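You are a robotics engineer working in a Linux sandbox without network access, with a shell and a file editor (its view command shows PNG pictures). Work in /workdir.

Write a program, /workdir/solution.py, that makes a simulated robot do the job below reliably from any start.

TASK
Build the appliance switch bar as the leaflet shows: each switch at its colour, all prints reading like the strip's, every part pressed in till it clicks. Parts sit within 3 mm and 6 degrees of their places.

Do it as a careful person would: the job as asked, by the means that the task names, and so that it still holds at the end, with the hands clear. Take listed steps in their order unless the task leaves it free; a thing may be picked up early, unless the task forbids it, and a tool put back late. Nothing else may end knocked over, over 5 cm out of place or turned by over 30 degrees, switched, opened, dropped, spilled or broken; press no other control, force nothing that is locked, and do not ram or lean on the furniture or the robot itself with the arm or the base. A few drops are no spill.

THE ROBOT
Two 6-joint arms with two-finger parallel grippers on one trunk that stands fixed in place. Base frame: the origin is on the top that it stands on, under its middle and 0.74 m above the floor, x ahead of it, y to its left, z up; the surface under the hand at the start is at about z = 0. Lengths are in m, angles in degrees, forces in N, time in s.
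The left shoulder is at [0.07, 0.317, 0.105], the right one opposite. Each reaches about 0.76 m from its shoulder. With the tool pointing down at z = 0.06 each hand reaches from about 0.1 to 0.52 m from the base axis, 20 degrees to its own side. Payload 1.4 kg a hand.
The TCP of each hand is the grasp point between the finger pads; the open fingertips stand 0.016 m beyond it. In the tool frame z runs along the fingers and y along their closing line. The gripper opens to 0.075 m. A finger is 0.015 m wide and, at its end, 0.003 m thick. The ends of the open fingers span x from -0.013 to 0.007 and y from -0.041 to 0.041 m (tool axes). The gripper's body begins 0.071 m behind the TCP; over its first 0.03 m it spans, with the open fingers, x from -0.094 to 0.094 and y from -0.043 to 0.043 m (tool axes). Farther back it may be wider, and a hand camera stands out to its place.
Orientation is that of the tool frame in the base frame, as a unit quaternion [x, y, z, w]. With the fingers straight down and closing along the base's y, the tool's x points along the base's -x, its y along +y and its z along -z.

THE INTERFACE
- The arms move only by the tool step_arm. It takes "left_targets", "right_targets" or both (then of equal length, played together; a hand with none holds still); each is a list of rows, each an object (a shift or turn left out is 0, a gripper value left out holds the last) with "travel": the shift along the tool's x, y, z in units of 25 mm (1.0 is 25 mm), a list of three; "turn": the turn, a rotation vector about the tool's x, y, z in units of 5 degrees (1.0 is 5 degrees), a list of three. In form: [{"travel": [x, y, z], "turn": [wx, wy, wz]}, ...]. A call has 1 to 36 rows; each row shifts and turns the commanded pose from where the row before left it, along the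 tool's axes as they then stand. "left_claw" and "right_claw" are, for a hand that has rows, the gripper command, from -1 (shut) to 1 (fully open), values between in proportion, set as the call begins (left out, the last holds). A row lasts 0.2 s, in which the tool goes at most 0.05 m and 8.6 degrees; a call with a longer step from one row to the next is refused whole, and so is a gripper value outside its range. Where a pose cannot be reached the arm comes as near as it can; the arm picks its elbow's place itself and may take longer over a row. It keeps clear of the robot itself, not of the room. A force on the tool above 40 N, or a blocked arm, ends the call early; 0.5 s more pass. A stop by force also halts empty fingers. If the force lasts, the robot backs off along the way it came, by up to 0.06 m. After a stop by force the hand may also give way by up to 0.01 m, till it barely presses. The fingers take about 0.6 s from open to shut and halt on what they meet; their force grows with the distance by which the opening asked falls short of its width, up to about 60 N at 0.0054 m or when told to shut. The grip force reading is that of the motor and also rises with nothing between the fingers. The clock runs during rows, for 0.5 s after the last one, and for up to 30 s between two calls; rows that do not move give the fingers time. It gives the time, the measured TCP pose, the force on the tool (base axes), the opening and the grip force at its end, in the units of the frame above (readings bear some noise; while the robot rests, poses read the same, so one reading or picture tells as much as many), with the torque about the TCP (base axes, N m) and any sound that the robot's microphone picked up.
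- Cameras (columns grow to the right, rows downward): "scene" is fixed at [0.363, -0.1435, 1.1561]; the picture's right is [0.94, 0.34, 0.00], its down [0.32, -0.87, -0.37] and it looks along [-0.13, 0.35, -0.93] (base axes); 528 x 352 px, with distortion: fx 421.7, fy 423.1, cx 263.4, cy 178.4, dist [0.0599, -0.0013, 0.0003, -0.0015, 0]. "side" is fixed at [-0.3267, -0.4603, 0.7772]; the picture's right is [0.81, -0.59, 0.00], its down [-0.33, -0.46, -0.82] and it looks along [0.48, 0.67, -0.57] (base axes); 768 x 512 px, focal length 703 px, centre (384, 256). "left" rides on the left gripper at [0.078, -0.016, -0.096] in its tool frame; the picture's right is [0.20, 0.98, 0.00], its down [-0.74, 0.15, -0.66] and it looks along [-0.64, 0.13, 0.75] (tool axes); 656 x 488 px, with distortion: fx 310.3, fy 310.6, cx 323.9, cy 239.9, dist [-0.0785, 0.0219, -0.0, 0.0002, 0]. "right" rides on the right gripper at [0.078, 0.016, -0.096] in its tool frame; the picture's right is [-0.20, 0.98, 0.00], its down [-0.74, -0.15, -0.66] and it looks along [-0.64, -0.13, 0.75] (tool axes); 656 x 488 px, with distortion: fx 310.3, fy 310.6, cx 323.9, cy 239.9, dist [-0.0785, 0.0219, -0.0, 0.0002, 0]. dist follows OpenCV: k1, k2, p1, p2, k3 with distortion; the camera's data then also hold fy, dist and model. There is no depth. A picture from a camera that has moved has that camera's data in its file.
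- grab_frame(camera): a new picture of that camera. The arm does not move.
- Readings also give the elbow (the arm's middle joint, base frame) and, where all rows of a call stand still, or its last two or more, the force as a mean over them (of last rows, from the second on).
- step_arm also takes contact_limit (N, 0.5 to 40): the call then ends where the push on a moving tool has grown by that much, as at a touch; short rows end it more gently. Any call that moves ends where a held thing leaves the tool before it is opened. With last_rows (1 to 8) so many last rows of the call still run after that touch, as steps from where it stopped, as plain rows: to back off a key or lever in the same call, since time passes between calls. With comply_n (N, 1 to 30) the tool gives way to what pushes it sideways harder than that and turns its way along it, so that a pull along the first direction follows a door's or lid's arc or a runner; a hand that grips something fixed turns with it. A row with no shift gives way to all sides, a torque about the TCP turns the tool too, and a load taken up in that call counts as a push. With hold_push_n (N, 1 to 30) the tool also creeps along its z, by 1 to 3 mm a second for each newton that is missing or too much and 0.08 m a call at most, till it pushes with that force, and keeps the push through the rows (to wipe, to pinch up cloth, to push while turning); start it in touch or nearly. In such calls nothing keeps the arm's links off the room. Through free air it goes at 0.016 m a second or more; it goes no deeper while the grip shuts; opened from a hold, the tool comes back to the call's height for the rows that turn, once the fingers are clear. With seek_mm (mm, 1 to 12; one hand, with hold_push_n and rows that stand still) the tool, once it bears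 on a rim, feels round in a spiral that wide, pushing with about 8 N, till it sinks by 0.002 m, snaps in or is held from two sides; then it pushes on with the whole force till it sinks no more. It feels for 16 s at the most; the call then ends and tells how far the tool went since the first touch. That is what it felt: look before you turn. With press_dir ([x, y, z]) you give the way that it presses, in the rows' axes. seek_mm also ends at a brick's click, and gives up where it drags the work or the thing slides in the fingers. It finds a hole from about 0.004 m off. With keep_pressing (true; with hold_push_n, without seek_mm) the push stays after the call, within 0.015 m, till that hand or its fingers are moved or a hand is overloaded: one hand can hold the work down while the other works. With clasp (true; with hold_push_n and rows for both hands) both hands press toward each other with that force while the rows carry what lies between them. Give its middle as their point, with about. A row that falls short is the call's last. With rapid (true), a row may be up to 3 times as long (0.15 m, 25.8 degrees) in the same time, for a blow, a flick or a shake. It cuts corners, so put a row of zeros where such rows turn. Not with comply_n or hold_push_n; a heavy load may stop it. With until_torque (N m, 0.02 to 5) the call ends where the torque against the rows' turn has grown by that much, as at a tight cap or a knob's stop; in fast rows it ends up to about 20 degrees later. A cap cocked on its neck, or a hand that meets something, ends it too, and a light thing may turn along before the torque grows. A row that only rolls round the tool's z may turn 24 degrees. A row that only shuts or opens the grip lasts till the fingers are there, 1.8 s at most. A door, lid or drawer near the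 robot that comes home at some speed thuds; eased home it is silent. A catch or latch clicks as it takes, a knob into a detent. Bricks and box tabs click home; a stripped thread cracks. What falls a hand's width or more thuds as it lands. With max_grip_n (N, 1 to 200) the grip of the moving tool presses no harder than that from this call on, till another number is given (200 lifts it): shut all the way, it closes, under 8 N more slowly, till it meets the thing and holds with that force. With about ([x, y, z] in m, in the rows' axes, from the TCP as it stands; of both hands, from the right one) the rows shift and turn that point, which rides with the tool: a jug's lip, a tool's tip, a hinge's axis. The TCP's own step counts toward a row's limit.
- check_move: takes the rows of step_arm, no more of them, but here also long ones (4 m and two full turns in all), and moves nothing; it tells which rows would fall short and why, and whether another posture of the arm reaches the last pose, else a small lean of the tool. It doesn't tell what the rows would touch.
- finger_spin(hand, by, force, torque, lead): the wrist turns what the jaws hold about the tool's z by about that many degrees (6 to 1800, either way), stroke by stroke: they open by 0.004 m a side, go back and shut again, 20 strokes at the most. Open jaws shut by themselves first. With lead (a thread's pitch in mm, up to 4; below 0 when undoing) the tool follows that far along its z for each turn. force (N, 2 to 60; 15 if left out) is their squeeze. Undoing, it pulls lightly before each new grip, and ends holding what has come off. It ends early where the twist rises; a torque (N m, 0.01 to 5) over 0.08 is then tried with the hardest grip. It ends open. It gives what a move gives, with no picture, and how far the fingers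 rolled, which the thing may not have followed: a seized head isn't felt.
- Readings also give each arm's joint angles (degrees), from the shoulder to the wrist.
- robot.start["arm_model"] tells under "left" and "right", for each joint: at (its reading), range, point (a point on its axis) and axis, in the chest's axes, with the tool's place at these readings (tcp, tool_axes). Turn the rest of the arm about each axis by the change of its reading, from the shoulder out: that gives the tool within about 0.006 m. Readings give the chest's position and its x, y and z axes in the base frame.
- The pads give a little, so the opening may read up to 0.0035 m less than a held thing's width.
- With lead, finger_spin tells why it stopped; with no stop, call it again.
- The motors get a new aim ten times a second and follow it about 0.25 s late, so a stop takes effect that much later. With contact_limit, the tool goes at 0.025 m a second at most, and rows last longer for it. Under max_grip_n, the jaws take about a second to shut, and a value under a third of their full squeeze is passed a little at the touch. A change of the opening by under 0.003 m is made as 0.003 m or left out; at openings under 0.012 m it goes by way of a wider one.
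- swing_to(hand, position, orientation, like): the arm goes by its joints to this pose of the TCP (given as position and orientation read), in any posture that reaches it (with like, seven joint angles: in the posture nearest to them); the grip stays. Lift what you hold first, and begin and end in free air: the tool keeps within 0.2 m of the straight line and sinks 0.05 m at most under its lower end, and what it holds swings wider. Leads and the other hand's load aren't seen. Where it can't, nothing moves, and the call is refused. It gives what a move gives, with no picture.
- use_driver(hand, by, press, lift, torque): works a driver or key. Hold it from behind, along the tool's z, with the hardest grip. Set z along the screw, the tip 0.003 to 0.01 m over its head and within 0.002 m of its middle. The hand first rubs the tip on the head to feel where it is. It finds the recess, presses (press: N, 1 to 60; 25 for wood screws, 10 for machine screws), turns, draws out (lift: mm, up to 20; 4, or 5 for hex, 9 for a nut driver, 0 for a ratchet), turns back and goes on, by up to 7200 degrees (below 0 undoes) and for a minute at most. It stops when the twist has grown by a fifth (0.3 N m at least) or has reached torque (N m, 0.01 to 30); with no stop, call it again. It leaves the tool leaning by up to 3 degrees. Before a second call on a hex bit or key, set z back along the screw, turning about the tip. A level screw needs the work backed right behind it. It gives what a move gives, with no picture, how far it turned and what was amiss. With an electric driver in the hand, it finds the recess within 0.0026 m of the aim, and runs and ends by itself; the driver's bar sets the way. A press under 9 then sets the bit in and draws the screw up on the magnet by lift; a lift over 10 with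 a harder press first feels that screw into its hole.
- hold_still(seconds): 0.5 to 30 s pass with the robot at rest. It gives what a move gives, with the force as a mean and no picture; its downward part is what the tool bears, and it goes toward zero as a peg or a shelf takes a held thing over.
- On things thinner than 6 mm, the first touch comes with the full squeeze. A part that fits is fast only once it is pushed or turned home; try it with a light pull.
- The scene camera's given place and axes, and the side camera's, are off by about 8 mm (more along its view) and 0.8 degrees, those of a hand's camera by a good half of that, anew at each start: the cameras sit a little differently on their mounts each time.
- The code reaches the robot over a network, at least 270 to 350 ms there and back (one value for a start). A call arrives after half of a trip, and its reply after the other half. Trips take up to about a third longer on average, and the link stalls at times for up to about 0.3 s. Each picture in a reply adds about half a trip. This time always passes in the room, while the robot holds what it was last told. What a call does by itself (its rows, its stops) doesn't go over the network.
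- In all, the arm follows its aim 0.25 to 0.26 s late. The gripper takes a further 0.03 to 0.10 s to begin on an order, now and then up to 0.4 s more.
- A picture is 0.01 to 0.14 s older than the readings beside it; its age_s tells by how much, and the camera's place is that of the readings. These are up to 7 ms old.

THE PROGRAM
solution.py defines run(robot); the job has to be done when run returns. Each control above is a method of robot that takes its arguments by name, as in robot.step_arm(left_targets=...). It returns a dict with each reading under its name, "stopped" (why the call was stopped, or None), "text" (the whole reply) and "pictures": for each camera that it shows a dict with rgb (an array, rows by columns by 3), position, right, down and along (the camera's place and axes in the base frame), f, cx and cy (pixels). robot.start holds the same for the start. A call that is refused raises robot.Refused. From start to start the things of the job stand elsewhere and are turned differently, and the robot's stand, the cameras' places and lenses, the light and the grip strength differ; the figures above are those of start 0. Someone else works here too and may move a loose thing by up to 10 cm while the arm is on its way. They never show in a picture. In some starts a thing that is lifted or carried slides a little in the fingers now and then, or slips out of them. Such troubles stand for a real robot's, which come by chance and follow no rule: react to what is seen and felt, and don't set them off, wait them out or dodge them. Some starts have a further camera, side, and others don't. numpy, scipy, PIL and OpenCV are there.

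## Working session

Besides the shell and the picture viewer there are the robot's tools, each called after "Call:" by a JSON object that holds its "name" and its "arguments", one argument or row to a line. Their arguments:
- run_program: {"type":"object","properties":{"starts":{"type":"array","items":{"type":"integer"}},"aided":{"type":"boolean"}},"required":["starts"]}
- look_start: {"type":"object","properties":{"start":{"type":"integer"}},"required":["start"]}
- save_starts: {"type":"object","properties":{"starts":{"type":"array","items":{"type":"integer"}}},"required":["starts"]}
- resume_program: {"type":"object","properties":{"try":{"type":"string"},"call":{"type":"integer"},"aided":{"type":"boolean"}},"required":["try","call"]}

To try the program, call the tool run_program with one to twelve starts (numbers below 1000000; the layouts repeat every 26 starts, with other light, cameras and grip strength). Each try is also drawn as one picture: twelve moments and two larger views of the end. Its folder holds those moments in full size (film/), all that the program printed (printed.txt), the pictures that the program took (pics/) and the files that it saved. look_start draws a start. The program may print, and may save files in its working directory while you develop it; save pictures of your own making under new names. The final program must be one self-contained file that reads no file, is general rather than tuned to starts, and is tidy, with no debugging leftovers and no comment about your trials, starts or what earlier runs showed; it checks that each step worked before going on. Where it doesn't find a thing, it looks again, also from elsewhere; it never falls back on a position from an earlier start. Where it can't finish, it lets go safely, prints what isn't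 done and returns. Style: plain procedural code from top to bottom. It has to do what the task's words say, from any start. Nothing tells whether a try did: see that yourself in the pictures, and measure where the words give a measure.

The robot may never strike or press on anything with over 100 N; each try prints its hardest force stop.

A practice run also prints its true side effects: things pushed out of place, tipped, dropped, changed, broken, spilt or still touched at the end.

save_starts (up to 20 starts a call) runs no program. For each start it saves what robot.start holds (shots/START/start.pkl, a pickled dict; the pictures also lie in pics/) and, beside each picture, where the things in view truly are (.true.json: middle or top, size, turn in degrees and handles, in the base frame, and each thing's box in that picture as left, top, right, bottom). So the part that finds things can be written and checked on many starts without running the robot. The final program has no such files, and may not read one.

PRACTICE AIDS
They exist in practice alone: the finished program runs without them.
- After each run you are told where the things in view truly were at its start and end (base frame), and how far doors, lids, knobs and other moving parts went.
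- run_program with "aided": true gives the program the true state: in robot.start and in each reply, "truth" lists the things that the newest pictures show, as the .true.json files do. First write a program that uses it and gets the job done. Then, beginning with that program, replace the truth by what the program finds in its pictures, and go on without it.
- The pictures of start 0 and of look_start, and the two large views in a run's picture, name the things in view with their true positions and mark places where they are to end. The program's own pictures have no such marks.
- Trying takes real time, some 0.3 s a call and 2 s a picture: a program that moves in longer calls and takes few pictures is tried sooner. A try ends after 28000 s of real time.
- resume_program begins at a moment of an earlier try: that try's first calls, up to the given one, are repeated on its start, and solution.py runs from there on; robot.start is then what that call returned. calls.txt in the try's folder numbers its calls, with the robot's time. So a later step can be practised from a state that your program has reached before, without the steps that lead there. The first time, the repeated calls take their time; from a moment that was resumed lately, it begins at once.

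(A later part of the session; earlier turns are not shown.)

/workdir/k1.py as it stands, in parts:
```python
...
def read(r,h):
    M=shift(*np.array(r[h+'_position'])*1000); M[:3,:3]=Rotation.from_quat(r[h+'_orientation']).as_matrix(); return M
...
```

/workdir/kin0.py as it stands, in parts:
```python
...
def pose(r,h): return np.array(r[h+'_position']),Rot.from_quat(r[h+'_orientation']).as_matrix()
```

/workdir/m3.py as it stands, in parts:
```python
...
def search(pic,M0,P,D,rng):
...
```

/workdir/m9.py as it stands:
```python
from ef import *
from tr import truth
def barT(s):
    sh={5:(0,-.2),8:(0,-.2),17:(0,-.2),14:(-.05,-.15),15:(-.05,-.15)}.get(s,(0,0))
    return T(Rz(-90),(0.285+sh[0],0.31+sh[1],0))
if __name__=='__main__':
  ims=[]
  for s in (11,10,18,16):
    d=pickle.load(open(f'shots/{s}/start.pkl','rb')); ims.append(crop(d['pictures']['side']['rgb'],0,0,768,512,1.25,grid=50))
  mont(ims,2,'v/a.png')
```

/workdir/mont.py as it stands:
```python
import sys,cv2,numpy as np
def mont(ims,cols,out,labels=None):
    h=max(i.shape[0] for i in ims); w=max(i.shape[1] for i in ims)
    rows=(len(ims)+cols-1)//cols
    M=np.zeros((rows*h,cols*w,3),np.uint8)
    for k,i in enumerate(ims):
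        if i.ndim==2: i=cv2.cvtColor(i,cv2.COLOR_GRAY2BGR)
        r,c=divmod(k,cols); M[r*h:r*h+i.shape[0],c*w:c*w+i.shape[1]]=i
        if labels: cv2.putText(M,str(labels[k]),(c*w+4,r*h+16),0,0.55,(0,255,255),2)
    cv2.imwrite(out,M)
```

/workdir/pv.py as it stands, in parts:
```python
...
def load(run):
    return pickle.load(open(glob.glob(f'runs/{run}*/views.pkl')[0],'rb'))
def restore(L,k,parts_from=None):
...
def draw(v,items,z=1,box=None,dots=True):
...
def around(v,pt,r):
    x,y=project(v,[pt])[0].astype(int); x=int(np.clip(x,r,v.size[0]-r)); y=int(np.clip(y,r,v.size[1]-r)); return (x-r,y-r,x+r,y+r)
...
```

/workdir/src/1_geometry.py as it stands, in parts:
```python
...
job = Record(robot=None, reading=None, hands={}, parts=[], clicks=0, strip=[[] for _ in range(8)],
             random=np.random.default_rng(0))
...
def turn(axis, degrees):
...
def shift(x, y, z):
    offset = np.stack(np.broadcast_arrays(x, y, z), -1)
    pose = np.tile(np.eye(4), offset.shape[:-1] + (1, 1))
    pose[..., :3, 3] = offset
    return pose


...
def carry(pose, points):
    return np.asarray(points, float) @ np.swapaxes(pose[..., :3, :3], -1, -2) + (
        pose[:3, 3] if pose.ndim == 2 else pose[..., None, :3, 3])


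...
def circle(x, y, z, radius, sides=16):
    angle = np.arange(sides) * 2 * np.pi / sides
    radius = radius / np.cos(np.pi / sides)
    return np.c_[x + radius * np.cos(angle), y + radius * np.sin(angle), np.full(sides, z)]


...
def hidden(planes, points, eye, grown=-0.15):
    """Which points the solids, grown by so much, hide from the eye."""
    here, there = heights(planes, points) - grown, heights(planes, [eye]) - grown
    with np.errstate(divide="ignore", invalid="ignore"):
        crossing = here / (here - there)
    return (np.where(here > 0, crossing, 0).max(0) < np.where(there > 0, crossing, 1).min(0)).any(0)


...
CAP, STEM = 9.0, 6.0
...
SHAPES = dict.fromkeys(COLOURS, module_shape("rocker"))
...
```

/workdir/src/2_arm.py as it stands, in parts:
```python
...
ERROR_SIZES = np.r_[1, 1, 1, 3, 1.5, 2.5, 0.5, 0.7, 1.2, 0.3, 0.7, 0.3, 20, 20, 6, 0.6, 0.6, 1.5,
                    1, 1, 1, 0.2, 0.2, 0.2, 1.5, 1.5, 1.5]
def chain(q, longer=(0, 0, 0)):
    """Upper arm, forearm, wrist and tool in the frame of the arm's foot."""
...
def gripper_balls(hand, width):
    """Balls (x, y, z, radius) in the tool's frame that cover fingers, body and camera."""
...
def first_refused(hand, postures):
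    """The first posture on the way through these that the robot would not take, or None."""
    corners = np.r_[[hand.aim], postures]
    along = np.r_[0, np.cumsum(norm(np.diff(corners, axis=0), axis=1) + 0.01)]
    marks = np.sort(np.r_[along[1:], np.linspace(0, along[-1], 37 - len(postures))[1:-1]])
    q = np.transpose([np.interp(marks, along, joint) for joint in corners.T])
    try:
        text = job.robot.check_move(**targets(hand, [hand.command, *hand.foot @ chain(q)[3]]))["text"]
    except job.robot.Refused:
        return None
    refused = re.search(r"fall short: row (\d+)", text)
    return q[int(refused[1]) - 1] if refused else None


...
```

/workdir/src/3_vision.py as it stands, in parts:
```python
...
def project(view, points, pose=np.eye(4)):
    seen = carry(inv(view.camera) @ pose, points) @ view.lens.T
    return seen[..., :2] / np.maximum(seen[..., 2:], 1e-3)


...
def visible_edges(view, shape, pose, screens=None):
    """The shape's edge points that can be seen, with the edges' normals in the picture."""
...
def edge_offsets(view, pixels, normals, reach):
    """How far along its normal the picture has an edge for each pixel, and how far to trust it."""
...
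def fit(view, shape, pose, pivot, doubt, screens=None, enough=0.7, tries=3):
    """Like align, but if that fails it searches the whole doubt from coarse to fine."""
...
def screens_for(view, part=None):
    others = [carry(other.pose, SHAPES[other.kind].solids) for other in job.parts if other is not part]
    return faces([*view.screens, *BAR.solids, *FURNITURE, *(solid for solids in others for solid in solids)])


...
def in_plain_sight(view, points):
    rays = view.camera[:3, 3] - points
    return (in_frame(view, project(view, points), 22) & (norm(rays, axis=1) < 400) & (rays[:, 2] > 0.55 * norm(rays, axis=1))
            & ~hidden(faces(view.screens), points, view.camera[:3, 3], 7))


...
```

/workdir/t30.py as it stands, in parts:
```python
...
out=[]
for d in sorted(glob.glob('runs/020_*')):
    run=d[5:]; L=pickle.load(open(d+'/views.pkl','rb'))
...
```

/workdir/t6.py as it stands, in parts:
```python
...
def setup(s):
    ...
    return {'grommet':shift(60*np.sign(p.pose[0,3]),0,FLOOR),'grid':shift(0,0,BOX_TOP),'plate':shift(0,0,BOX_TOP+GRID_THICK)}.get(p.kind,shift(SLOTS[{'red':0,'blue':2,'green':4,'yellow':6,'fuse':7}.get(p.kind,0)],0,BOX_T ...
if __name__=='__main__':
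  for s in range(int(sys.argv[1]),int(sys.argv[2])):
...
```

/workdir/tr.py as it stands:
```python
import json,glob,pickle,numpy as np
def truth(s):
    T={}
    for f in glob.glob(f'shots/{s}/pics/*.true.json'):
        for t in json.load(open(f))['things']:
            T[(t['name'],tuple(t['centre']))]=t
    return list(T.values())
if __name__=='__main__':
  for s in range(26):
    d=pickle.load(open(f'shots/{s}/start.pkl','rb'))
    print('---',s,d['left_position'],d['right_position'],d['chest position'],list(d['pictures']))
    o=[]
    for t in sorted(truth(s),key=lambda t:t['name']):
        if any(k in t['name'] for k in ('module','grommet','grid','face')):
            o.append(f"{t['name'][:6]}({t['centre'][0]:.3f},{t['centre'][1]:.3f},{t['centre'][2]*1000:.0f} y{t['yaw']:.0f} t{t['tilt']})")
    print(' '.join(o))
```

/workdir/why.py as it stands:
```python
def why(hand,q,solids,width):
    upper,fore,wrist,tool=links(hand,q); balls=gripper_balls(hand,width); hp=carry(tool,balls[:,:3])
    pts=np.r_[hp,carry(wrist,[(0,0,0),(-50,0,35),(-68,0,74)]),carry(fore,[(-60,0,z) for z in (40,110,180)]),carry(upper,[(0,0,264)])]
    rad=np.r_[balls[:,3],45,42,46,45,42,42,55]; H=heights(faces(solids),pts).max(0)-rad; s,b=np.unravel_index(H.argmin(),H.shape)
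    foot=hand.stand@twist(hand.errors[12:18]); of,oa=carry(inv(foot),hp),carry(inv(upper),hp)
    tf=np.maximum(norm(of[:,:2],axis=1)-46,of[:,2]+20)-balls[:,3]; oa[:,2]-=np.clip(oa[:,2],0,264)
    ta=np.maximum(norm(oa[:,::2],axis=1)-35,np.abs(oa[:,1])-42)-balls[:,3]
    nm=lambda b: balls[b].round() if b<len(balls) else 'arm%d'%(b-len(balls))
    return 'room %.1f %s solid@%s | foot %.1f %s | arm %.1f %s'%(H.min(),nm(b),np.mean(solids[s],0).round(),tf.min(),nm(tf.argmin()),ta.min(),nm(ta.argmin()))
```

```bash
cd /workdir; cat > t35.py <<'E'
exec(open("t6.py").read().split("if __name__=='__main__'")[0])
exec(open('why.py').read())
import collections
D=pickle.load(open('runs/027_start0/self.pkl','rb'))
print(collections.Counter(re.sub(r'[\d.]+','#',t)[:200] for w,q,t in D).most_common(6))
print(D[0][2]); 
B=[]
for w,q,t in D:
    m=re.search(r'fall short: row (\d+)',t)
    B.append((w,q,int(m[1])-1 if m else len(q)))
pickle.dump(B,open('selfb.pkl','wb'))
print(np.bincount([k for w,q,k in B]))
import matplotlib; matplotlib.use('Agg'); import matplotlib.pyplot as plt
f,ax=plt.subplots(2,3,figsize=(18,11)); ax=ax.ravel()
Q=np.array([(q[k]+q[k-1])/2 for w,q,k in B if 0<k<len(q)]); W=np.array([w for w,q,k in B if 0<k<len(q)])
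up,fo,wr,T=chain(Q)
for a,pt,ref in ((ax[0],(0,0,0),up),(ax[1],(-44,0,-55),up),(ax[2],(-44,0,-166),up),(ax[3],(82,-16,-102),up)):
    P=carry(inv(ref)@T,[pt])[:,0]; a.scatter(P[:,0],P[:,2],c=Q[:,5],s=12,cmap='jet'); a.set_title(str(pt)); a.grid(); a.axis('equal')
ax[4].scatter(Q[:,2],Q[:,3],c=np.abs(Q[:,5]),cmap='jet',s=12); ax[4].grid()
ax[5].scatter(Q[:,2],Q[:,1],c=Q[:,3],cmap='jet',s=12); ax[5].grid()
plt.tight_layout(); plt.savefig('v/a.png',dpi=90)
E
python t35.py
```

```text
[('every row is in reach', 69), ("left hand would fall short: row #, #, #, #, #, #, #, #, #, #, #, # (row #: the arm would meet the robot's body; short by # m and # degrees; no clear posture reaches the last pose from here)", 61), ("left hand would fall short: row #, #, #, #, #, #, #, #, #, # (row #: the arm would meet the robot's body; short by # m and # degrees; no clear posture reaches the last pose from here)", 49), ("left hand would fall short: row #, #, #, #, #, #, #, #, #, #, # (row #: the arm would meet the robot's body; short by # m and # degrees; no clear posture reaches the last pose from here)", 49), ("left hand would fall short: row #, #, #, #, #, #, #, #, #, #, #, #, # (row #: the arm would meet the robot's body; short by # m and # degrees; no clear posture reaches the last pose from here)", 43), ("left hand would fall short: row #, #, #, #, #, #, #, #, # (row #: the arm would meet the robot's body; short by # m and # degrees; no clear posture reaches the last pose from here)", 39)]
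every row is in reach
[ 0  0  0  0  0  0  4  7  5 13 15  6  5  8 11 10 19 24 30 41 39 55 51 45 64 55 51 29 22 26 16  4  5]Traceback (most recent call last):
  File "/workdir/t35.py", line 13, in <module>
    import matplotlib; matplotlib.use('Agg'); import matplotlib.pyplot as plt
    ^^^^^^^^^^^^^^^^^
ModuleNotFoundError: No module named 'matplotlib'
```

```bash
cd /workdir; export OMP_NUM_THREADS=1; cat > t35.py <<'E'
exec(open("t6.py").read().split("if __name__=='__main__'")[0])
from scipy.optimize import least_squares
B=pickle.load(open('selfb.pkl','rb')); setup(24); h=job.hands['left']; h.errors=0*ERROR_SIZES
Q=np.array([(q[k]+q[k-1])/2 for w,q,k in B if 0<k<len(q)]); W=np.array([w for w,q,k in B if 0<k<len(q)])
def own(q,w):
    upper,fore,wrist,tool=chain(q); balls=gripper_balls(h,w); hp=carry(tool,balls[:,:3]); oa=carry(inv(upper),hp)
    tf=np.maximum(norm(hp[...,:2],axis=2)-46,hp[...,2]+20); oa[...,2]-=np.clip(oa[...,2],0,264)
    return (np.minimum(tf,np.maximum(norm(oa[...,::2],axis=2)-35,np.abs(oa[...,1])-42))-balls[:,3]).min(1)
for w in (20,54,75): print(w,(W==w).sum(),np.percentile(own(Q[W==w],w),(1,10,25,50,75,90,99)).round())
im=np.full((1000,1800,3),255,np.uint8)
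def scat(i,x,y,c,name):
    x0,y0=600*(i%3)+40,500*(i//3)+460; sx,sy=520/np.ptp(x),420/np.ptp(y); col=cv2.applyColorMap(((c-c.min())/np.ptp(c)*255).astype(np.uint8),cv2.COLORMAP_JET)[:,0]
    for a,b,k in zip(x,y,col): cv2.circle(im,(int(x0+(a-x.min())*sx),int(y0-(b-y.min())*sy)),3,k.tolist(),-1)
    cv2.putText(im,'%s x %.0f..%.0f y %.0f..%.0f c %.0f..%.0f'%(name,x.min(),x.max(),y.min(),y.max(),c.min(),c.max()),(x0,y0+25),0,.5,0)
up,fo,wr,T=chain(Q)
for i,pt in enumerate(((0,0,0),(-44,0,-55),(-44,0,-166))):
    P=carry(inv(up)@T,[pt])[:,0]; scat(i,P[:,0],P[:,2],np.abs(Q[:,5]),str(pt))
scat(3,Q[:,2],Q[:,3],np.abs(Q[:,4]),'j3 j4 |j5|'); scat(4,Q[:,2],Q[:,1],Q[:,3],'j3 j2 j4'); scat(5,Q[:,5],np.array([own(q[None],w)[0] for q,w in zip(Q,W)]),Q[:,2],'j6 gap j3')
cv2.imwrite('v/a.png',im)
E
python t35.py
```

```text
20 108 [-23. -16. -12.  -4.   2.   6.  14.]
54 371 [-25. -14.  -7.   0.   7.   9.  17.]
75 112 [-22. -13.  -7.   1.   6.  10.  17.]
```

View /workdir/v/a.png

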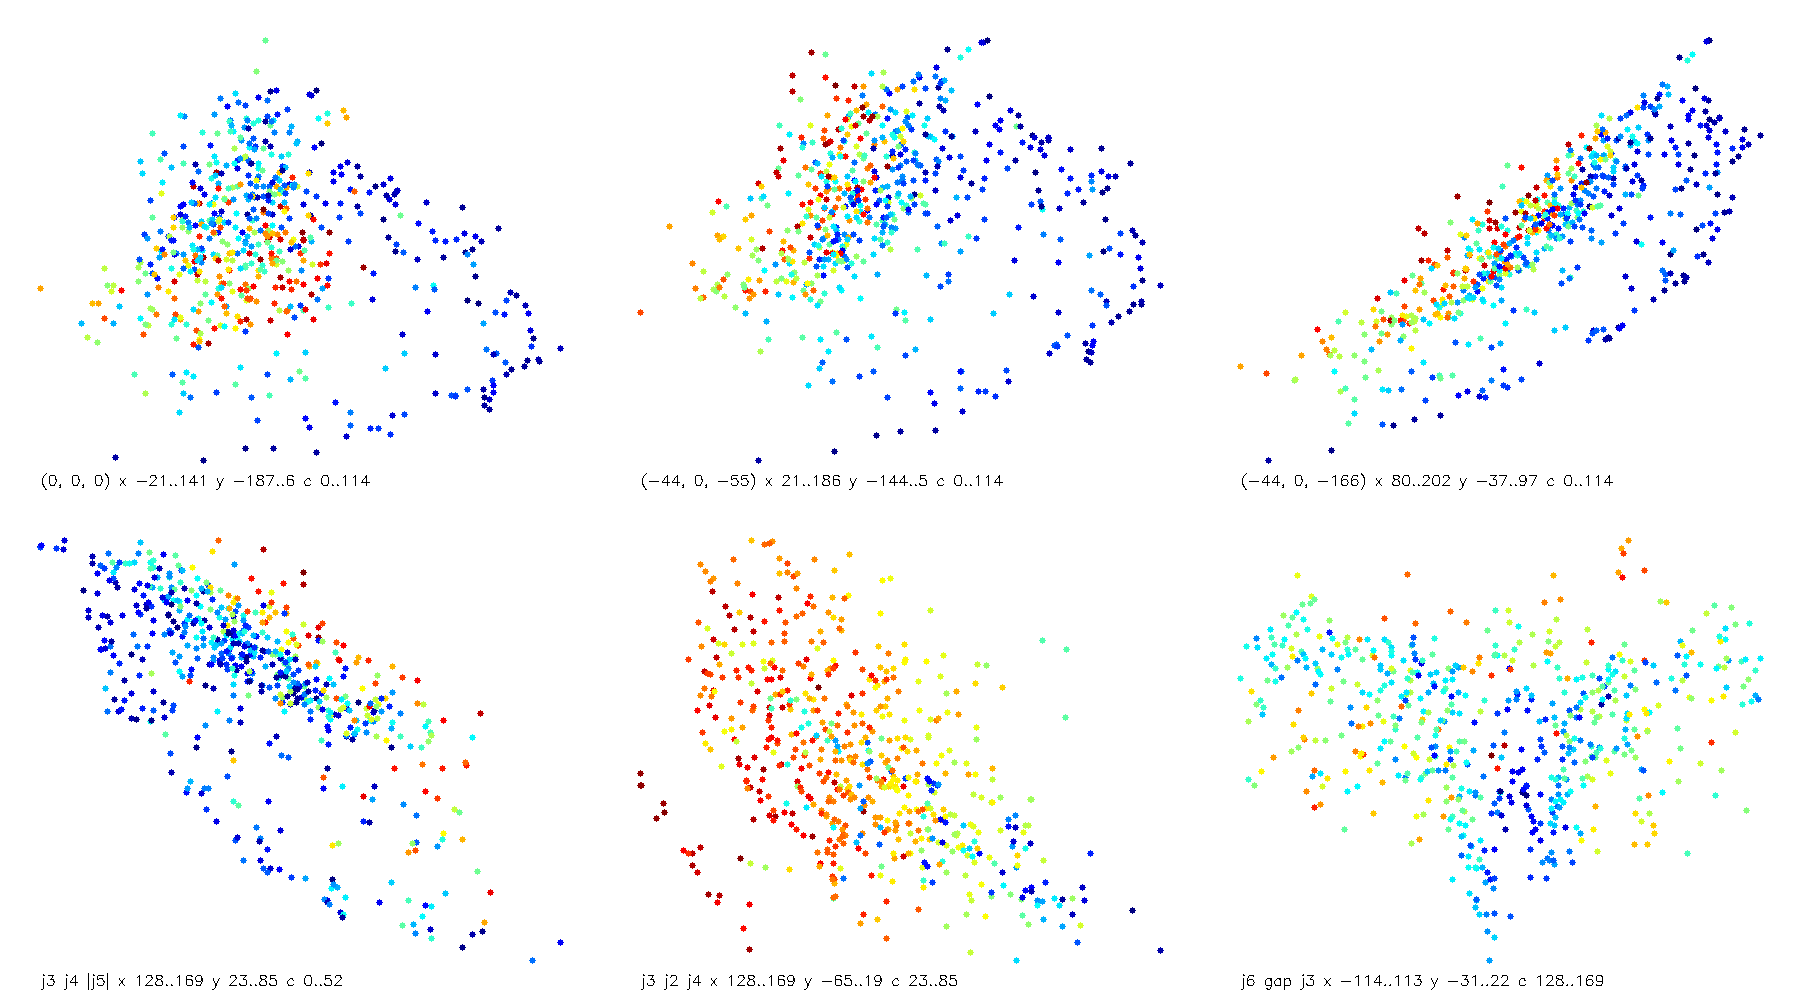

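```bash
cd /workdir; export OMP_NUM_THREADS=1; cat > t36.py <<'E'
exec(open("t6.py").read().split("if __name__=='__main__'")[0])
from scipy.optimize import least_squares
B=pickle.load(open('selfb.pkl','rb')); setup(24); h=job.hands['left']; h.errors=0*ERROR_SIZES
Q=np.array([(q[k]+q[k-1])/2 for w,q,k in B if 0<k<len(q)]); W=np.array([w for w,q,k in B if 0<k<len(q)])
up,fo,wr,T=chain(Q); sw=turn('z',Q[:,0]); TU,TS=inv(up)@T,inv(sw)@T
def seg(P,a,b):
    t=np.clip((P-a)@(b-a)/((b-a)@(b-a)+1e-9),0,1); return norm(P-a-t[...,None]*(b-a),axis=-1)
def model(x,detail=False):
    # finger points: tip, root front, root back (x, y beyond half width, z); body points; camera
    f=x[:9].reshape(3,3); b=x[9:17].reshape(2,4); c=x[17:21]
    pts=[];rad=[]
    for s in (-1,1):
        for k in (1,2):
            for t in np.linspace(0,1,5):
                p=f[0]*(1-t)+f[k]*t; pts.append(np.c_[np.full(len(W),p[0]),s*(W/2+p[1]),np.full(len(W),p[2])]); rad.append(0)
        for t in (.33,.67):
            p=f[1]*(1-t)+f[2]*t; pts.append(np.c_[np.full(len(W),p[0]),s*(W/2+p[1]),np.full(len(W),p[2])]); rad.append(0)
        for p in b: pts.append(np.tile(p[:3]*(1,s,1),(len(W),1))); rad.append(p[3])
    pts.append(np.tile(c[:3],(len(W),1))); rad.append(c[3]); P=np.stack(pts,1); rad=np.array(rad)
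    PU=np.einsum('nij,nkj->nki',TU[:,:3,:3],P)+TU[:,None,:3,3]; PS=np.einsum('nij,nkj->nki',TS[:,:3,:3],P)+TS[:,None,:3,3]
    a=x[21:].reshape(-1,7)
    d=np.stack([seg(PU if k<2 else PS,a[k,:3],a[k,3:6])-a[k,6]-rad for k in range(len(a))],1)
    if detail: return d
    return d.reshape(len(W),-1).min(1)
x0=np.r_[2,3,16, 5,24,-55, -91,23,-55, -5,35,-84,10, -79,35,-84,10, 80,-16,-100,15,
   0,-20,0,0,20,0,45,  0,0,0,0,0,264,38,  0,0,-105,0,0,-40,46, 20,-20,0,20,20,0,45]
rng=np.random.default_rng(0); best=None
for it in range(6):
    s=least_squares(lambda x:np.r_[model(x),(x-x0)*0.12],(x0 if best is None else best.x)+rng.normal(0,4*(it>0),len(x0)),loss='soft_l1',f_scale=2,max_nfev=40)
    if best is None or s.cost<best.cost: best=s
x=best.x; print(np.percentile(model(x),(1,10,50,90,99)).round(1)); print(x[:9].reshape(3,3).round(),x[9:21].reshape(-1,4).round(),x[21:].reshape(-1,7).round(),sep='\n')
d=model(x,True); i=d.reshape(len(W),-1).argmin(1); import collections; print(sorted(collections.Counter((int(k//d.shape[2]),int(k%d.shape[2]%14 if k%d.shape[2]<28 else 99)) for k in i).items()))
E
time python t36.py
```

```text
[-6.2 -3.  -0.   3.   7.7]
[[ -3. -10.   6.]
 [ -1.  16. -71.]
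 [-78.  17. -74.]]
[[ -12.  -22.  -86.   11.]
 [ -70.   30.  -72.    2.]
 [  78.  -19. -113.    9.]]
[[  0. -29.   2.   2.  24.   7.  35.]
 [ 15.  -1.   0. -20.  13. 262.  45.]
 [ 51. -33. -84.  78.  55. -21.   6.]
 [ 66.   9. -15.  61. -40. -28.   8.]]
[((0, 4), 4), ((0, 10), 1), ((0, 99), 18), ((1, 0), 1), ((1, 1), 8), ((1, 2), 13), ((1, 3), 38), ((1, 4), 104), ((1, 7), 5), ((1, 8), 7), ((1, 9), 10), ((1, 10), 27), ((1, 11), 24), ((1, 12), 37), ((1, 13), 3), ((1, 99), 135), ((2, 0), 4), ((2, 1), 7), ((2, 2), 4), ((2, 3), 8), ((2, 4), 5), ((2, 6), 5), ((2, 7), 2), ((2, 8), 5), ((2, 9), 1), ((2, 10), 6), ((2, 11), 1), ((2, 12), 6), ((2, 13), 3), ((2, 99), 19), ((3, 0), 1), ((3, 1), 2), ((3, 2), 5), ((3, 3), 6), ((3, 4), 21), ((3, 9), 1), ((3, 10), 6), ((3, 11), 9), ((3, 12), 3), ((3, 13), 3), ((3, 99), 23)]
real	1m24.407s
user	1m14.775s
sys	0m9.607s
```

```bash
cd /workdir; export OMP_NUM_THREADS=1; cat > t36.py <<'E'
exec(open("t6.py").read().split("if __name__=='__main__'")[0])
from scipy.optimize import least_squares
import collections
B=pickle.load(open('selfb.pkl','rb'))
Q=np.array([(q[k]+q[k-1])/2 for w,q,k in B if 0<k<len(q)]); W=np.array([w for w,q,k in B if 0<k<len(q)])
up,fo,wr,T=chain(Q); TU=inv(up)@T; TS=inv(turn('z',Q[:,0]))@T
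def model(x,detail=False):
    f=x[:15].reshape(5,3); c=x[15:19]; pts=[];rad=[]
    for s in (-1,1):
        for a,b,n in ((0,1,5),(0,2,5),(1,2,5),(3,4,4)):
            for t in np.linspace(0,1,n):
                p=f[a]*(1-t)+f[b]*t; pts.append(np.c_[np.full(len(W),p[0]),s*(W/2*(a<3)+p[1]),np.full(len(W),p[2])]); rad.append(0)
    pts.append(np.tile(c[:3],(len(W),1))); rad.append(c[3]); P=np.stack(pts,1); rad=np.array(rad)
    U=np.einsum('nij,nkj->nki',TU[:,:3,:3],P)+TU[:,None,:3,3]; S=np.einsum('nij,nkj->nki',TS[:,:3,:3],P)+TS[:,None,:3,3]
    r1,hw,x1,z1,r2,top,r3,hw3=x[19:]
    box=lambda a,b: np.hypot(np.maximum(a,0),np.maximum(b,0))+np.minimum(np.maximum(a,b),0)
    d=np.stack([box(np.hypot(U[...,0]-x1,np.minimum(U[...,2]-z1,0))-r1,np.abs(U[...,1])-hw),box(norm(S[...,:2],axis=2)-r2,S[...,2]-top),
       box(np.hypot(U[...,0],U[...,2])-r3,np.abs(U[...,1])-hw3)],1)-rad
    return d if detail else d.reshape(len(W),-1).min(1)
x0=np.r_[2,3,16, 5,24,-55, -91,23,-55, 5,43,-84, -94,43,-84, 80,-16,-100,15, 35,35,0,0,46,-20,35,42]
rng=np.random.default_rng(0); best=None
for it in range(8):
    s=least_squares(lambda x:np.r_[model(x),(x-x0)*0.15],(x0 if best is None else best.x)+rng.normal(0,5*(it>0),len(x0)),loss='soft_l1',f_scale=2,max_nfev=30)
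    if best is None or s.cost<best.cost: best=s
x=best.x; print(np.percentile(model(x),(1,10,50,90,99)).round(1)); print(x[:15].reshape(5,3).round(),x[15:19].round(),x[19:].round(),sep='\n')
d=model(x,True); i=d.reshape(len(W),-1).argmin(1); print(sorted(collections.Counter((int(k//d.shape[2]),int(k%d.shape[2]%19 if k%d.shape[2]<38 else 99)) for k in i).items()))
E
time python t36.py
```

```text
[-9.8 -3.8 -0.1  4.3 11.4]
[[  -5.  -10.   -8.]
 [  -5.   11.  -93.]
 [ -72.   12.  -97.]
 [ -11.   32.  -98.]
 [ -62.   23. -123.]]
[  53.  -15. -130.   13.]
[55. 18. 20. 19. 60. 42. 46. 35.]
[((0, 0), 2), ((0, 1), 7), ((0, 2), 17), ((0, 3), 46), ((0, 4), 106), ((0, 7), 7), ((0, 8), 7), ((0, 9), 14), ((0, 11), 29), ((0, 12), 32), ((0, 13), 19), ((0, 15), 33), ((0, 16), 10), ((0, 17), 5), ((0, 18), 3), ((0, 99), 143), ((1, 0), 9), ((1, 1), 1), ((1, 3), 2), ((1, 4), 4), ((1, 9), 1), ((1, 99), 14), ((2, 1), 1), ((2, 2), 1), ((2, 3), 1), ((2, 4), 25), ((2, 11), 6), ((2, 12), 5), ((2, 13), 1), ((2, 15), 9), ((2, 99), 31)]
real	1m1.777s
user	0m55.234s
sys	0m4.051s
```

```bash
cd /workdir; export OMP_NUM_THREADS=1; cat > t37.py <<'E'
exec(open("pv.py").read().split("if __name__")[0])
sh=SHAPES['grommet']; R=[]; ims=[]
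def outline_score(v,pose,sc):
    pts,nr=visible_edges(v,sh,pose,sc); eye=(inv(pose)@v.camera)[:3,3]
    out=~hidden(sh.planes,eye+(pts-eye)*1.3,eye,-0.8)
    o,t=edge_offsets(v,project(v,pts,pose),nr,2); hit=(t>0)&(abs(o)<0.8)
    return hit[out].mean() if out.any() else 0,out.sum()
for d in sorted(glob.glob('runs/020_*')):
    L=pickle.load(open(d+'/views.pkl','rb'))
    for k in range(min(len(L)-1,40)):
        v=restore(L,k)
        for p in job.parts:
            if p.kind!='grommet' or p.fitted or p is v.hand.held or not in_plain_sight(v,p.pose[None,:3,3])[0]: continue
            sc=screens_for(v,p); pose=shift(*p.pose[:2,3],STEM)
            if len(visible_edges(v,sh,pose,sc)[0])<50: continue
            r=fit(v,sh,pose,pose,np.hypot((2.5,2.5,1,1,1,4),v.doubt),sc,0.68,1)
            o,n=outline_score(v,r.pose,sc); R.append((r.score,o,n,norm(v.camera[:3,3]-pose[:3,3]),r.pose[2,3]))
            im=draw(v,[(sh,r.pose)],4,around(v,r.pose[:3,3],36)); ims.append((o,'%s %d %.2f %.2f'%(d[14:],k,r.score,o),(255*(im/255.)**.6).astype(np.uint8)))
R=np.array(R); print(len(R)); print(np.percentile(R,(2,10,25,50,90),0))
ims.sort(key=lambda x:x[0]); ims=ims[:12]+ims[12::len(ims)//6][:6]
mont([i[2] for i in ims],6,'v/a.png',[i[1] for i in ims])
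E
python t37.py
```

```text
80
[[  0.17   0.23  53.   165.5    5.54]
 [  0.56   0.63  53.   167.35   6.21]
 [  0.67   0.69  54.   170.48   6.44]
 [  0.72   0.79  55.   193.26   6.62]
 [  0.8    0.87  61.   309.96   7.48]]
```

View /workdir/v/a.png

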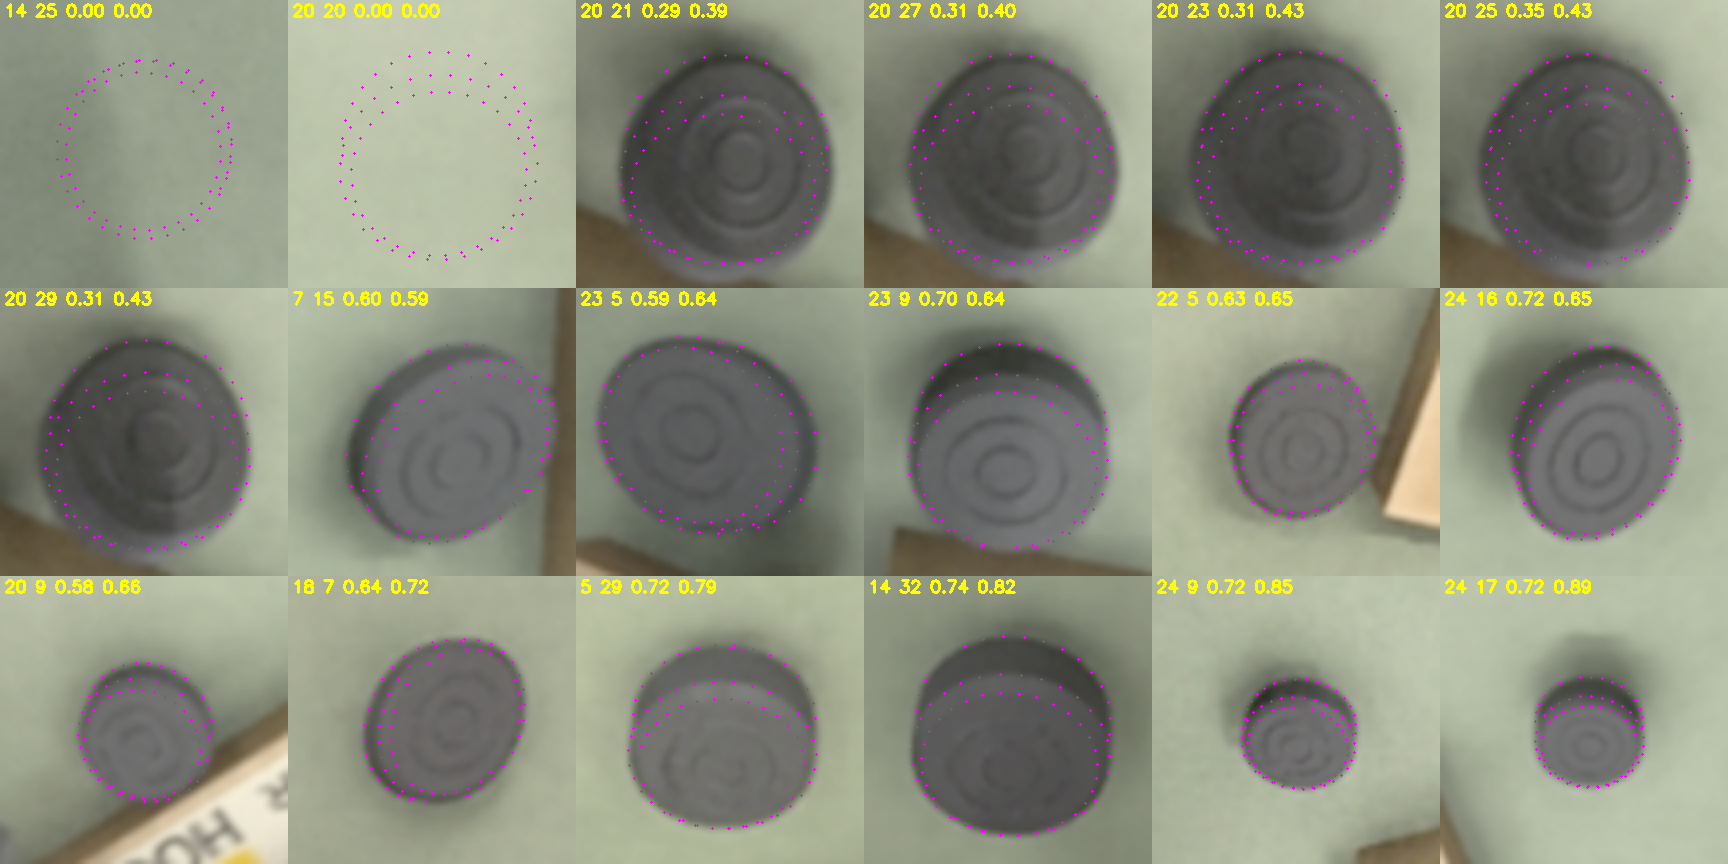

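```bash
cd /workdir; wc -l src/*; cat mk.sh; cat src/1_geometry.py
```

```text
  236 src/1_geometry.py
  361 src/2_arm.py
  412 src/3_vision.py
  128 src/4_search.py
  132 src/5_planning.py
  223 src/6_handling.py
  172 src/7_job.py
 1664 total
#!/bin/bash
# mk.sh [extra files]: builds solution.py with the development hooks
cat src/[1-9]*.py "$@" dev.py > solution.py && python -m py_compile solution.py && wc -l solution.py
"""Builds the appliance switch bar: grommets, grid frame, switches, fuses, face plate.

Lengths are in mm, angles in degrees, and a pose is a 4 x 4 matrix. Everything is planned in
the frame of the bar, which is found in the pictures: the origin lies on the bench under the
box's middle, x runs along the bar the way the strip reads, y is the strip's "up", z is up.
Parts are found by fitting their edges to the hand cameras' pictures. Each sight of the bar
also improves a model of how far the arm truly is from its readings.
"""
import re
from types import SimpleNamespace as Record

import cv2
import numpy as np
from numpy.linalg import inv, norm
from scipy.spatial.transform import Rotation

job = Record(robot=None, reading=None, hands={}, parts=[], clicks=0, strip=[[] for _ in range(8)],
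             random=np.random.default_rng(0))


class Trouble(Exception):
    """A step did not work out; the caller looks again and makes a new plan."""


# ---------------------------------------------------------------- poses and solids

def turn(axis, degrees):
    angle = np.radians(np.asarray(degrees, float))
    k = "xyz".index(axis)
    i, j = (k + 1) % 3, (k + 2) % 3
    pose = np.zeros(angle.shape + (4, 4))
    pose[..., k, k] = pose[..., 3, 3] = 1
    pose[..., i, i] = pose[..., j, j] = np.cos(angle)
    pose[..., j, i], pose[..., i, j] = np.sin(angle), -np.sin(angle)
    return pose


def shift(x, y, z):
    offset = np.stack(np.broadcast_arrays(x, y, z), -1)
    pose = np.tile(np.eye(4), offset.shape[:-1] + (1, 1))
    pose[..., :3, 3] = offset
    return pose


def twist(six):
    """The pose for a shift and a rotation vector."""
    six = np.asarray(six, float)
    pose = shift(six[..., 0], six[..., 1], six[..., 2])
    pose[..., :3, :3] = Rotation.from_rotvec(np.radians(six[..., 3:])).as_matrix()
    return pose


def untwist(pose):
    rotation = np.degrees(Rotation.from_matrix(pose[..., :3, :3]).as_rotvec())
    return np.concatenate([pose[..., :3, 3], rotation], -1)


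def carry(pose, points):
    return np.asarray(points, float) @ np.swapaxes(pose[..., :3, :3], -1, -2) + (
        pose[:3, 3] if pose.ndim == 2 else pose[..., None, :3, 3])


def raised(pose, height):
    return shift(0, 0, height) @ pose


def lattice(*axes):
    return np.stack(np.meshgrid(*axes, indexing="ij"), -1).reshape(-1, len(axes)).astype(float)


def rectangle(x0, x1, y0, y1, z):
    return np.array([(x0, y0, z), (x1, y0, z), (x1, y1, z), (x0, y1, z)], float)


def circle(x, y, z, radius, sides=16):
    angle = np.arange(sides) * 2 * np.pi / sides
    radius = radius / np.cos(np.pi / sides)
    return np.c_[x + radius * np.cos(angle), y + radius * np.sin(angle), np.full(sides, z)]


def taper(low, high):
    """A solid is its eight corners; this one spans two level rectangles."""
    return np.r_[rectangle(*low), rectangle(*high)]


def block(x0, x1, y0, y1, z0, z1):
    return taper((x0, x1, y0, y1, z0), (x0, x1, y0, y1, z1))


def drum(radius, z0, z1, slabs=6):
    a, b = radius * np.cos(np.pi / 2 / slabs), radius * np.sin(np.pi / 2 / slabs)
    return list(carry(turn("z", np.arange(slabs) * 180 / slabs), block(-a, a, -b, b, z0, z1)))


def outline(corners):
    return list(zip(corners, np.roll(corners, -1, 0)))


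def wires(solid):
    return outline(solid[:4]) + outline(solid[4:]) + list(zip(solid[:4], solid[4:]))


def spread_along(edges, spacing):
    """Points along edges, and the edges' directions at them."""
    points, directions = [], []
    for a, b in np.array(edges, float):
        count = max(1, round(norm(b - a) / spacing))
        points += [a + (b - a) * (k + 0.5) / count for k in range(count)]
        directions += [(b - a) / norm(b - a)] * count
    return np.array(points), np.array(directions)


def sides(solids):
    return np.asarray(solids)[:, [(0, 1, 2, 3), (4, 5, 6, 7), (0, 1, 5, 4), (1, 2, 6, 5), (2, 3, 7, 6), (3, 0, 4, 7)]]


def faces(solids):
    """The solids' bounding planes, as 6 x solids x 4; inside is below zero."""
    quads = sides(solids)
    normals = np.cross(quads[:, :, 2] - quads[:, :, 0], quads[:, :, 3] - quads[:, :, 1])
    middles = quads.mean(2)
    outward = np.sign((normals * (middles - middles.mean(1, keepdims=True))).sum(2, keepdims=True))
    normals *= outward / norm(normals, axis=2, keepdims=True)
    return np.concatenate([normals, -(normals * middles).sum(2, keepdims=True)], 2).swapaxes(0, 1)


def heights(planes, points):
    return (planes[..., :3] @ np.transpose(points) + planes[..., 3:]).astype(np.float32)


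def distance(planes, points):
    return heights(planes, points).max(0).min(0)


def hidden(planes, points, eye, grown=-0.15):
    """Which points the solids, grown by so much, hide from the eye."""
    here, there = heights(planes, points) - grown, heights(planes, [eye]) - grown
    with np.errstate(divide="ignore", invalid="ignore"):
        crossing = here / (here - there)
    return (np.where(here > 0, crossing, 0).max(0) < np.where(there > 0, crossing, 1).min(0)).any(0)


# ---------------------------------------------------------------- the parts and the bench

def make_shape(solids, edges, spacing, hull=None):
    points, directions = spread_along(edges, spacing)
    hull = solids if hull is None else hull
    skin = np.r_[np.concatenate(hull), spread_along(sum(map(wires, hull), []), 6 * spacing)[0]]
    return Record(solids=np.array(solids), planes=faces(solids), points=points, directions=directions,
                  hull=np.array(hull), skin=skin)


SLOTS = (np.arange(8) - 3.5) * 26
BOX_TOP, FLOOR = 47.9, 21.8
GRID_THICK, PLATE_THICK = 8.5, 9.0
FLANGE, BODY = 10.3, 22.2
CAP, STEM = 9.0, 6.0


def bar_shape():
    board, box = block(-159.9, 159.9, -54.9, 54.9, 0, 18), block(-127.9, 127.9, -25.8, 25.8, 18, BOX_TOP)
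    solids = [board, block(-109, 109, -23.2, 23.2, 18, 21.8),
              block(-127.9, 127.9, -25.8, -23.2, 18, BOX_TOP), block(-127.9, 127.9, 23.2, 25.8, 18, BOX_TOP),
              block(-127.9, -109, -25.8, 25.8, 18, BOX_TOP), block(109, 127.9, -25.8, 25.8, 18, BOX_TOP)]
    edges = wires(board) + wires(box) + outline(rectangle(-109, 109, -23.2, 23.2, BOX_TOP))
    edges += outline(rectangle(-110.2, 110.2, -52.1, -31.8, 18))
    for x in SLOTS[::2]:
        edges += outline(rectangle(x - 11.1, x + 11.1, -40, -33.3, 18))
    for x in (-60, 60):
        edges += outline(circle(x, 0, 21.8, 10))
    return make_shape(solids, edges, 4)


def frame_shape(length, width, thick, windows, holes=()):
    """A flat frame, its origin in the middle of its underside."""
    whole = block(-length, length, -width, width, 0, thick)
    side = windows[0][3]
    ribs = np.r_[-length, np.ravel([window[:2] for window in windows]), length].reshape(-1, 2)
    solids = [block(-length, length, -width, -side, 0, thick), block(-length, length, side, width, 0, thick)]
    solids += [block(a, b, -width, width, 0, thick) for a, b in ribs]
    edges = wires(whole) + sum((outline(rectangle(*window, thick)) for window in windows), [])
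    edges += sum((outline(circle(x, y, thick, 2.7, 8)) for x, y in holes), [])
    return make_shape(solids, edges, 3.5, [whole] if holes else None)


def module_shape(face):
    """Its origin lies under the flange, z points out of the face and y is the print's "up"."""
    flange, body = block(-12.4, 12.4, -19, 19, 0, FLANGE), block(-10.2, 10.2, -16.45, 16.45, -BODY, 0)
    rocker = block(-9.65, 9.65, -14.4, 14.4, FLANGE, FLANGE + 3)
    edges = wires(flange) + wires(body)[:4] + wires(body)[8:]
    if face == "rocker":
        return make_shape([flange, body, rocker], edges + wires(rocker)[4:], 2)
    if face == "label":
        edges += outline(rectangle(-8.7, 8.7, -14.6, 14.6, FLANGE + 0.25))
    return make_shape([flange, body], edges, 2, [flange, body, rocker])


def grommet_shape():
    """Its origin lies under the cap."""
    rims = ((CAP, 11.3), (CAP - 1.5, 12.8), (0, 12.8), (-STEM, 7.9))
    edges = sum((outline(circle(0, 0, z, radius, 32)) for z, radius in rims), [])
    solids = drum(12.8, 0, CAP - 1.5) + drum(11.3, 0, CAP) + drum(7.9, -STEM, 0)
    return make_shape(solids, edges, 2.5, drum(13, 0, CAP, 4) + drum(9.5, -STEM, 0, 2))


BAR = bar_shape()
COLOURS = ("red", "yellow", "green", "blue")
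SHAPES = dict.fromkeys(COLOURS, module_shape("rocker"))
SHAPES.update(
    fuse=module_shape("label"), module=module_shape(None), grommet=grommet_shape(),
    grid=frame_shape(129, 27, GRID_THICK, [(x - 10.9, x + 10.9, -17, 17) for x in SLOTS], [(-117, 0), (117, -12), (117, 12)]),
    plate=frame_shape(134, 29, PLATE_THICK, [(-104.5, 104.5, -19.6, 19.6)]))
FRAMES = ("grid", "plate")
MODULES = (*COLOURS, "fuse", "module")

# The ways a part can rest on the bench.
UPRIGHT = shift(0, 0, BODY)
ON_SIDE = shift(0, 0, 12.35) @ turn("y", -84.4)
MODULE_RESTS = [ON_SIDE, UPRIGHT, shift(0, 0, 18.9) @ turn("x", 83.5), shift(0, 0, FLANGE + 1.2) @ turn("y", 180)]
GROMMET_RESTS = [shift(0, 0, STEM)]

# What stands round the bar: the rack, three leaflet stands and the neighbouring job's place.
RACK = [block(-275, 275, 125, 145, 0, 6)] + [block(x - 9, x + 9, 99, 171, 0, 12) for x in (-260, -50, 50, 260)]
RACK_PLACES = {"grid": shift(-155, 135, 12), "plate": shift(155, 135, 12)}
FURNITURE = [
    taper((-480, -48, 192, 385, 0), (-480, -48, 345, 360, 275)),
    taper((396, 830, 192, 385, 0), (396, 830, 345, 360, 275)),
    taper((-44, 387, 372, 390, 0), (-44, 387, 228, 245, 276)), block(-44, 387, 193, 390, 0, 6),
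    *[taper((x - 8, x + 8, 198, 380, 0), (x - 8, x + 8, 258, 270, 215)) for x in (47, 298)],
    block(417, 463, -53, -7, 0, 36), block(465, 620, -70, 75, 0, 24), block(450, 600, 90, 170, 0, 74),
    block(690, 900, -170, 200, 0, 280)]
BENCH = (-490, 470, -330, 200)


def is_over_bench(points, border=0):
    return ((points[..., :2] > np.add(BENCH[::2], border)) & (points[..., :2] < np.add(BENCH[1::2], -border))).all(-1)
```

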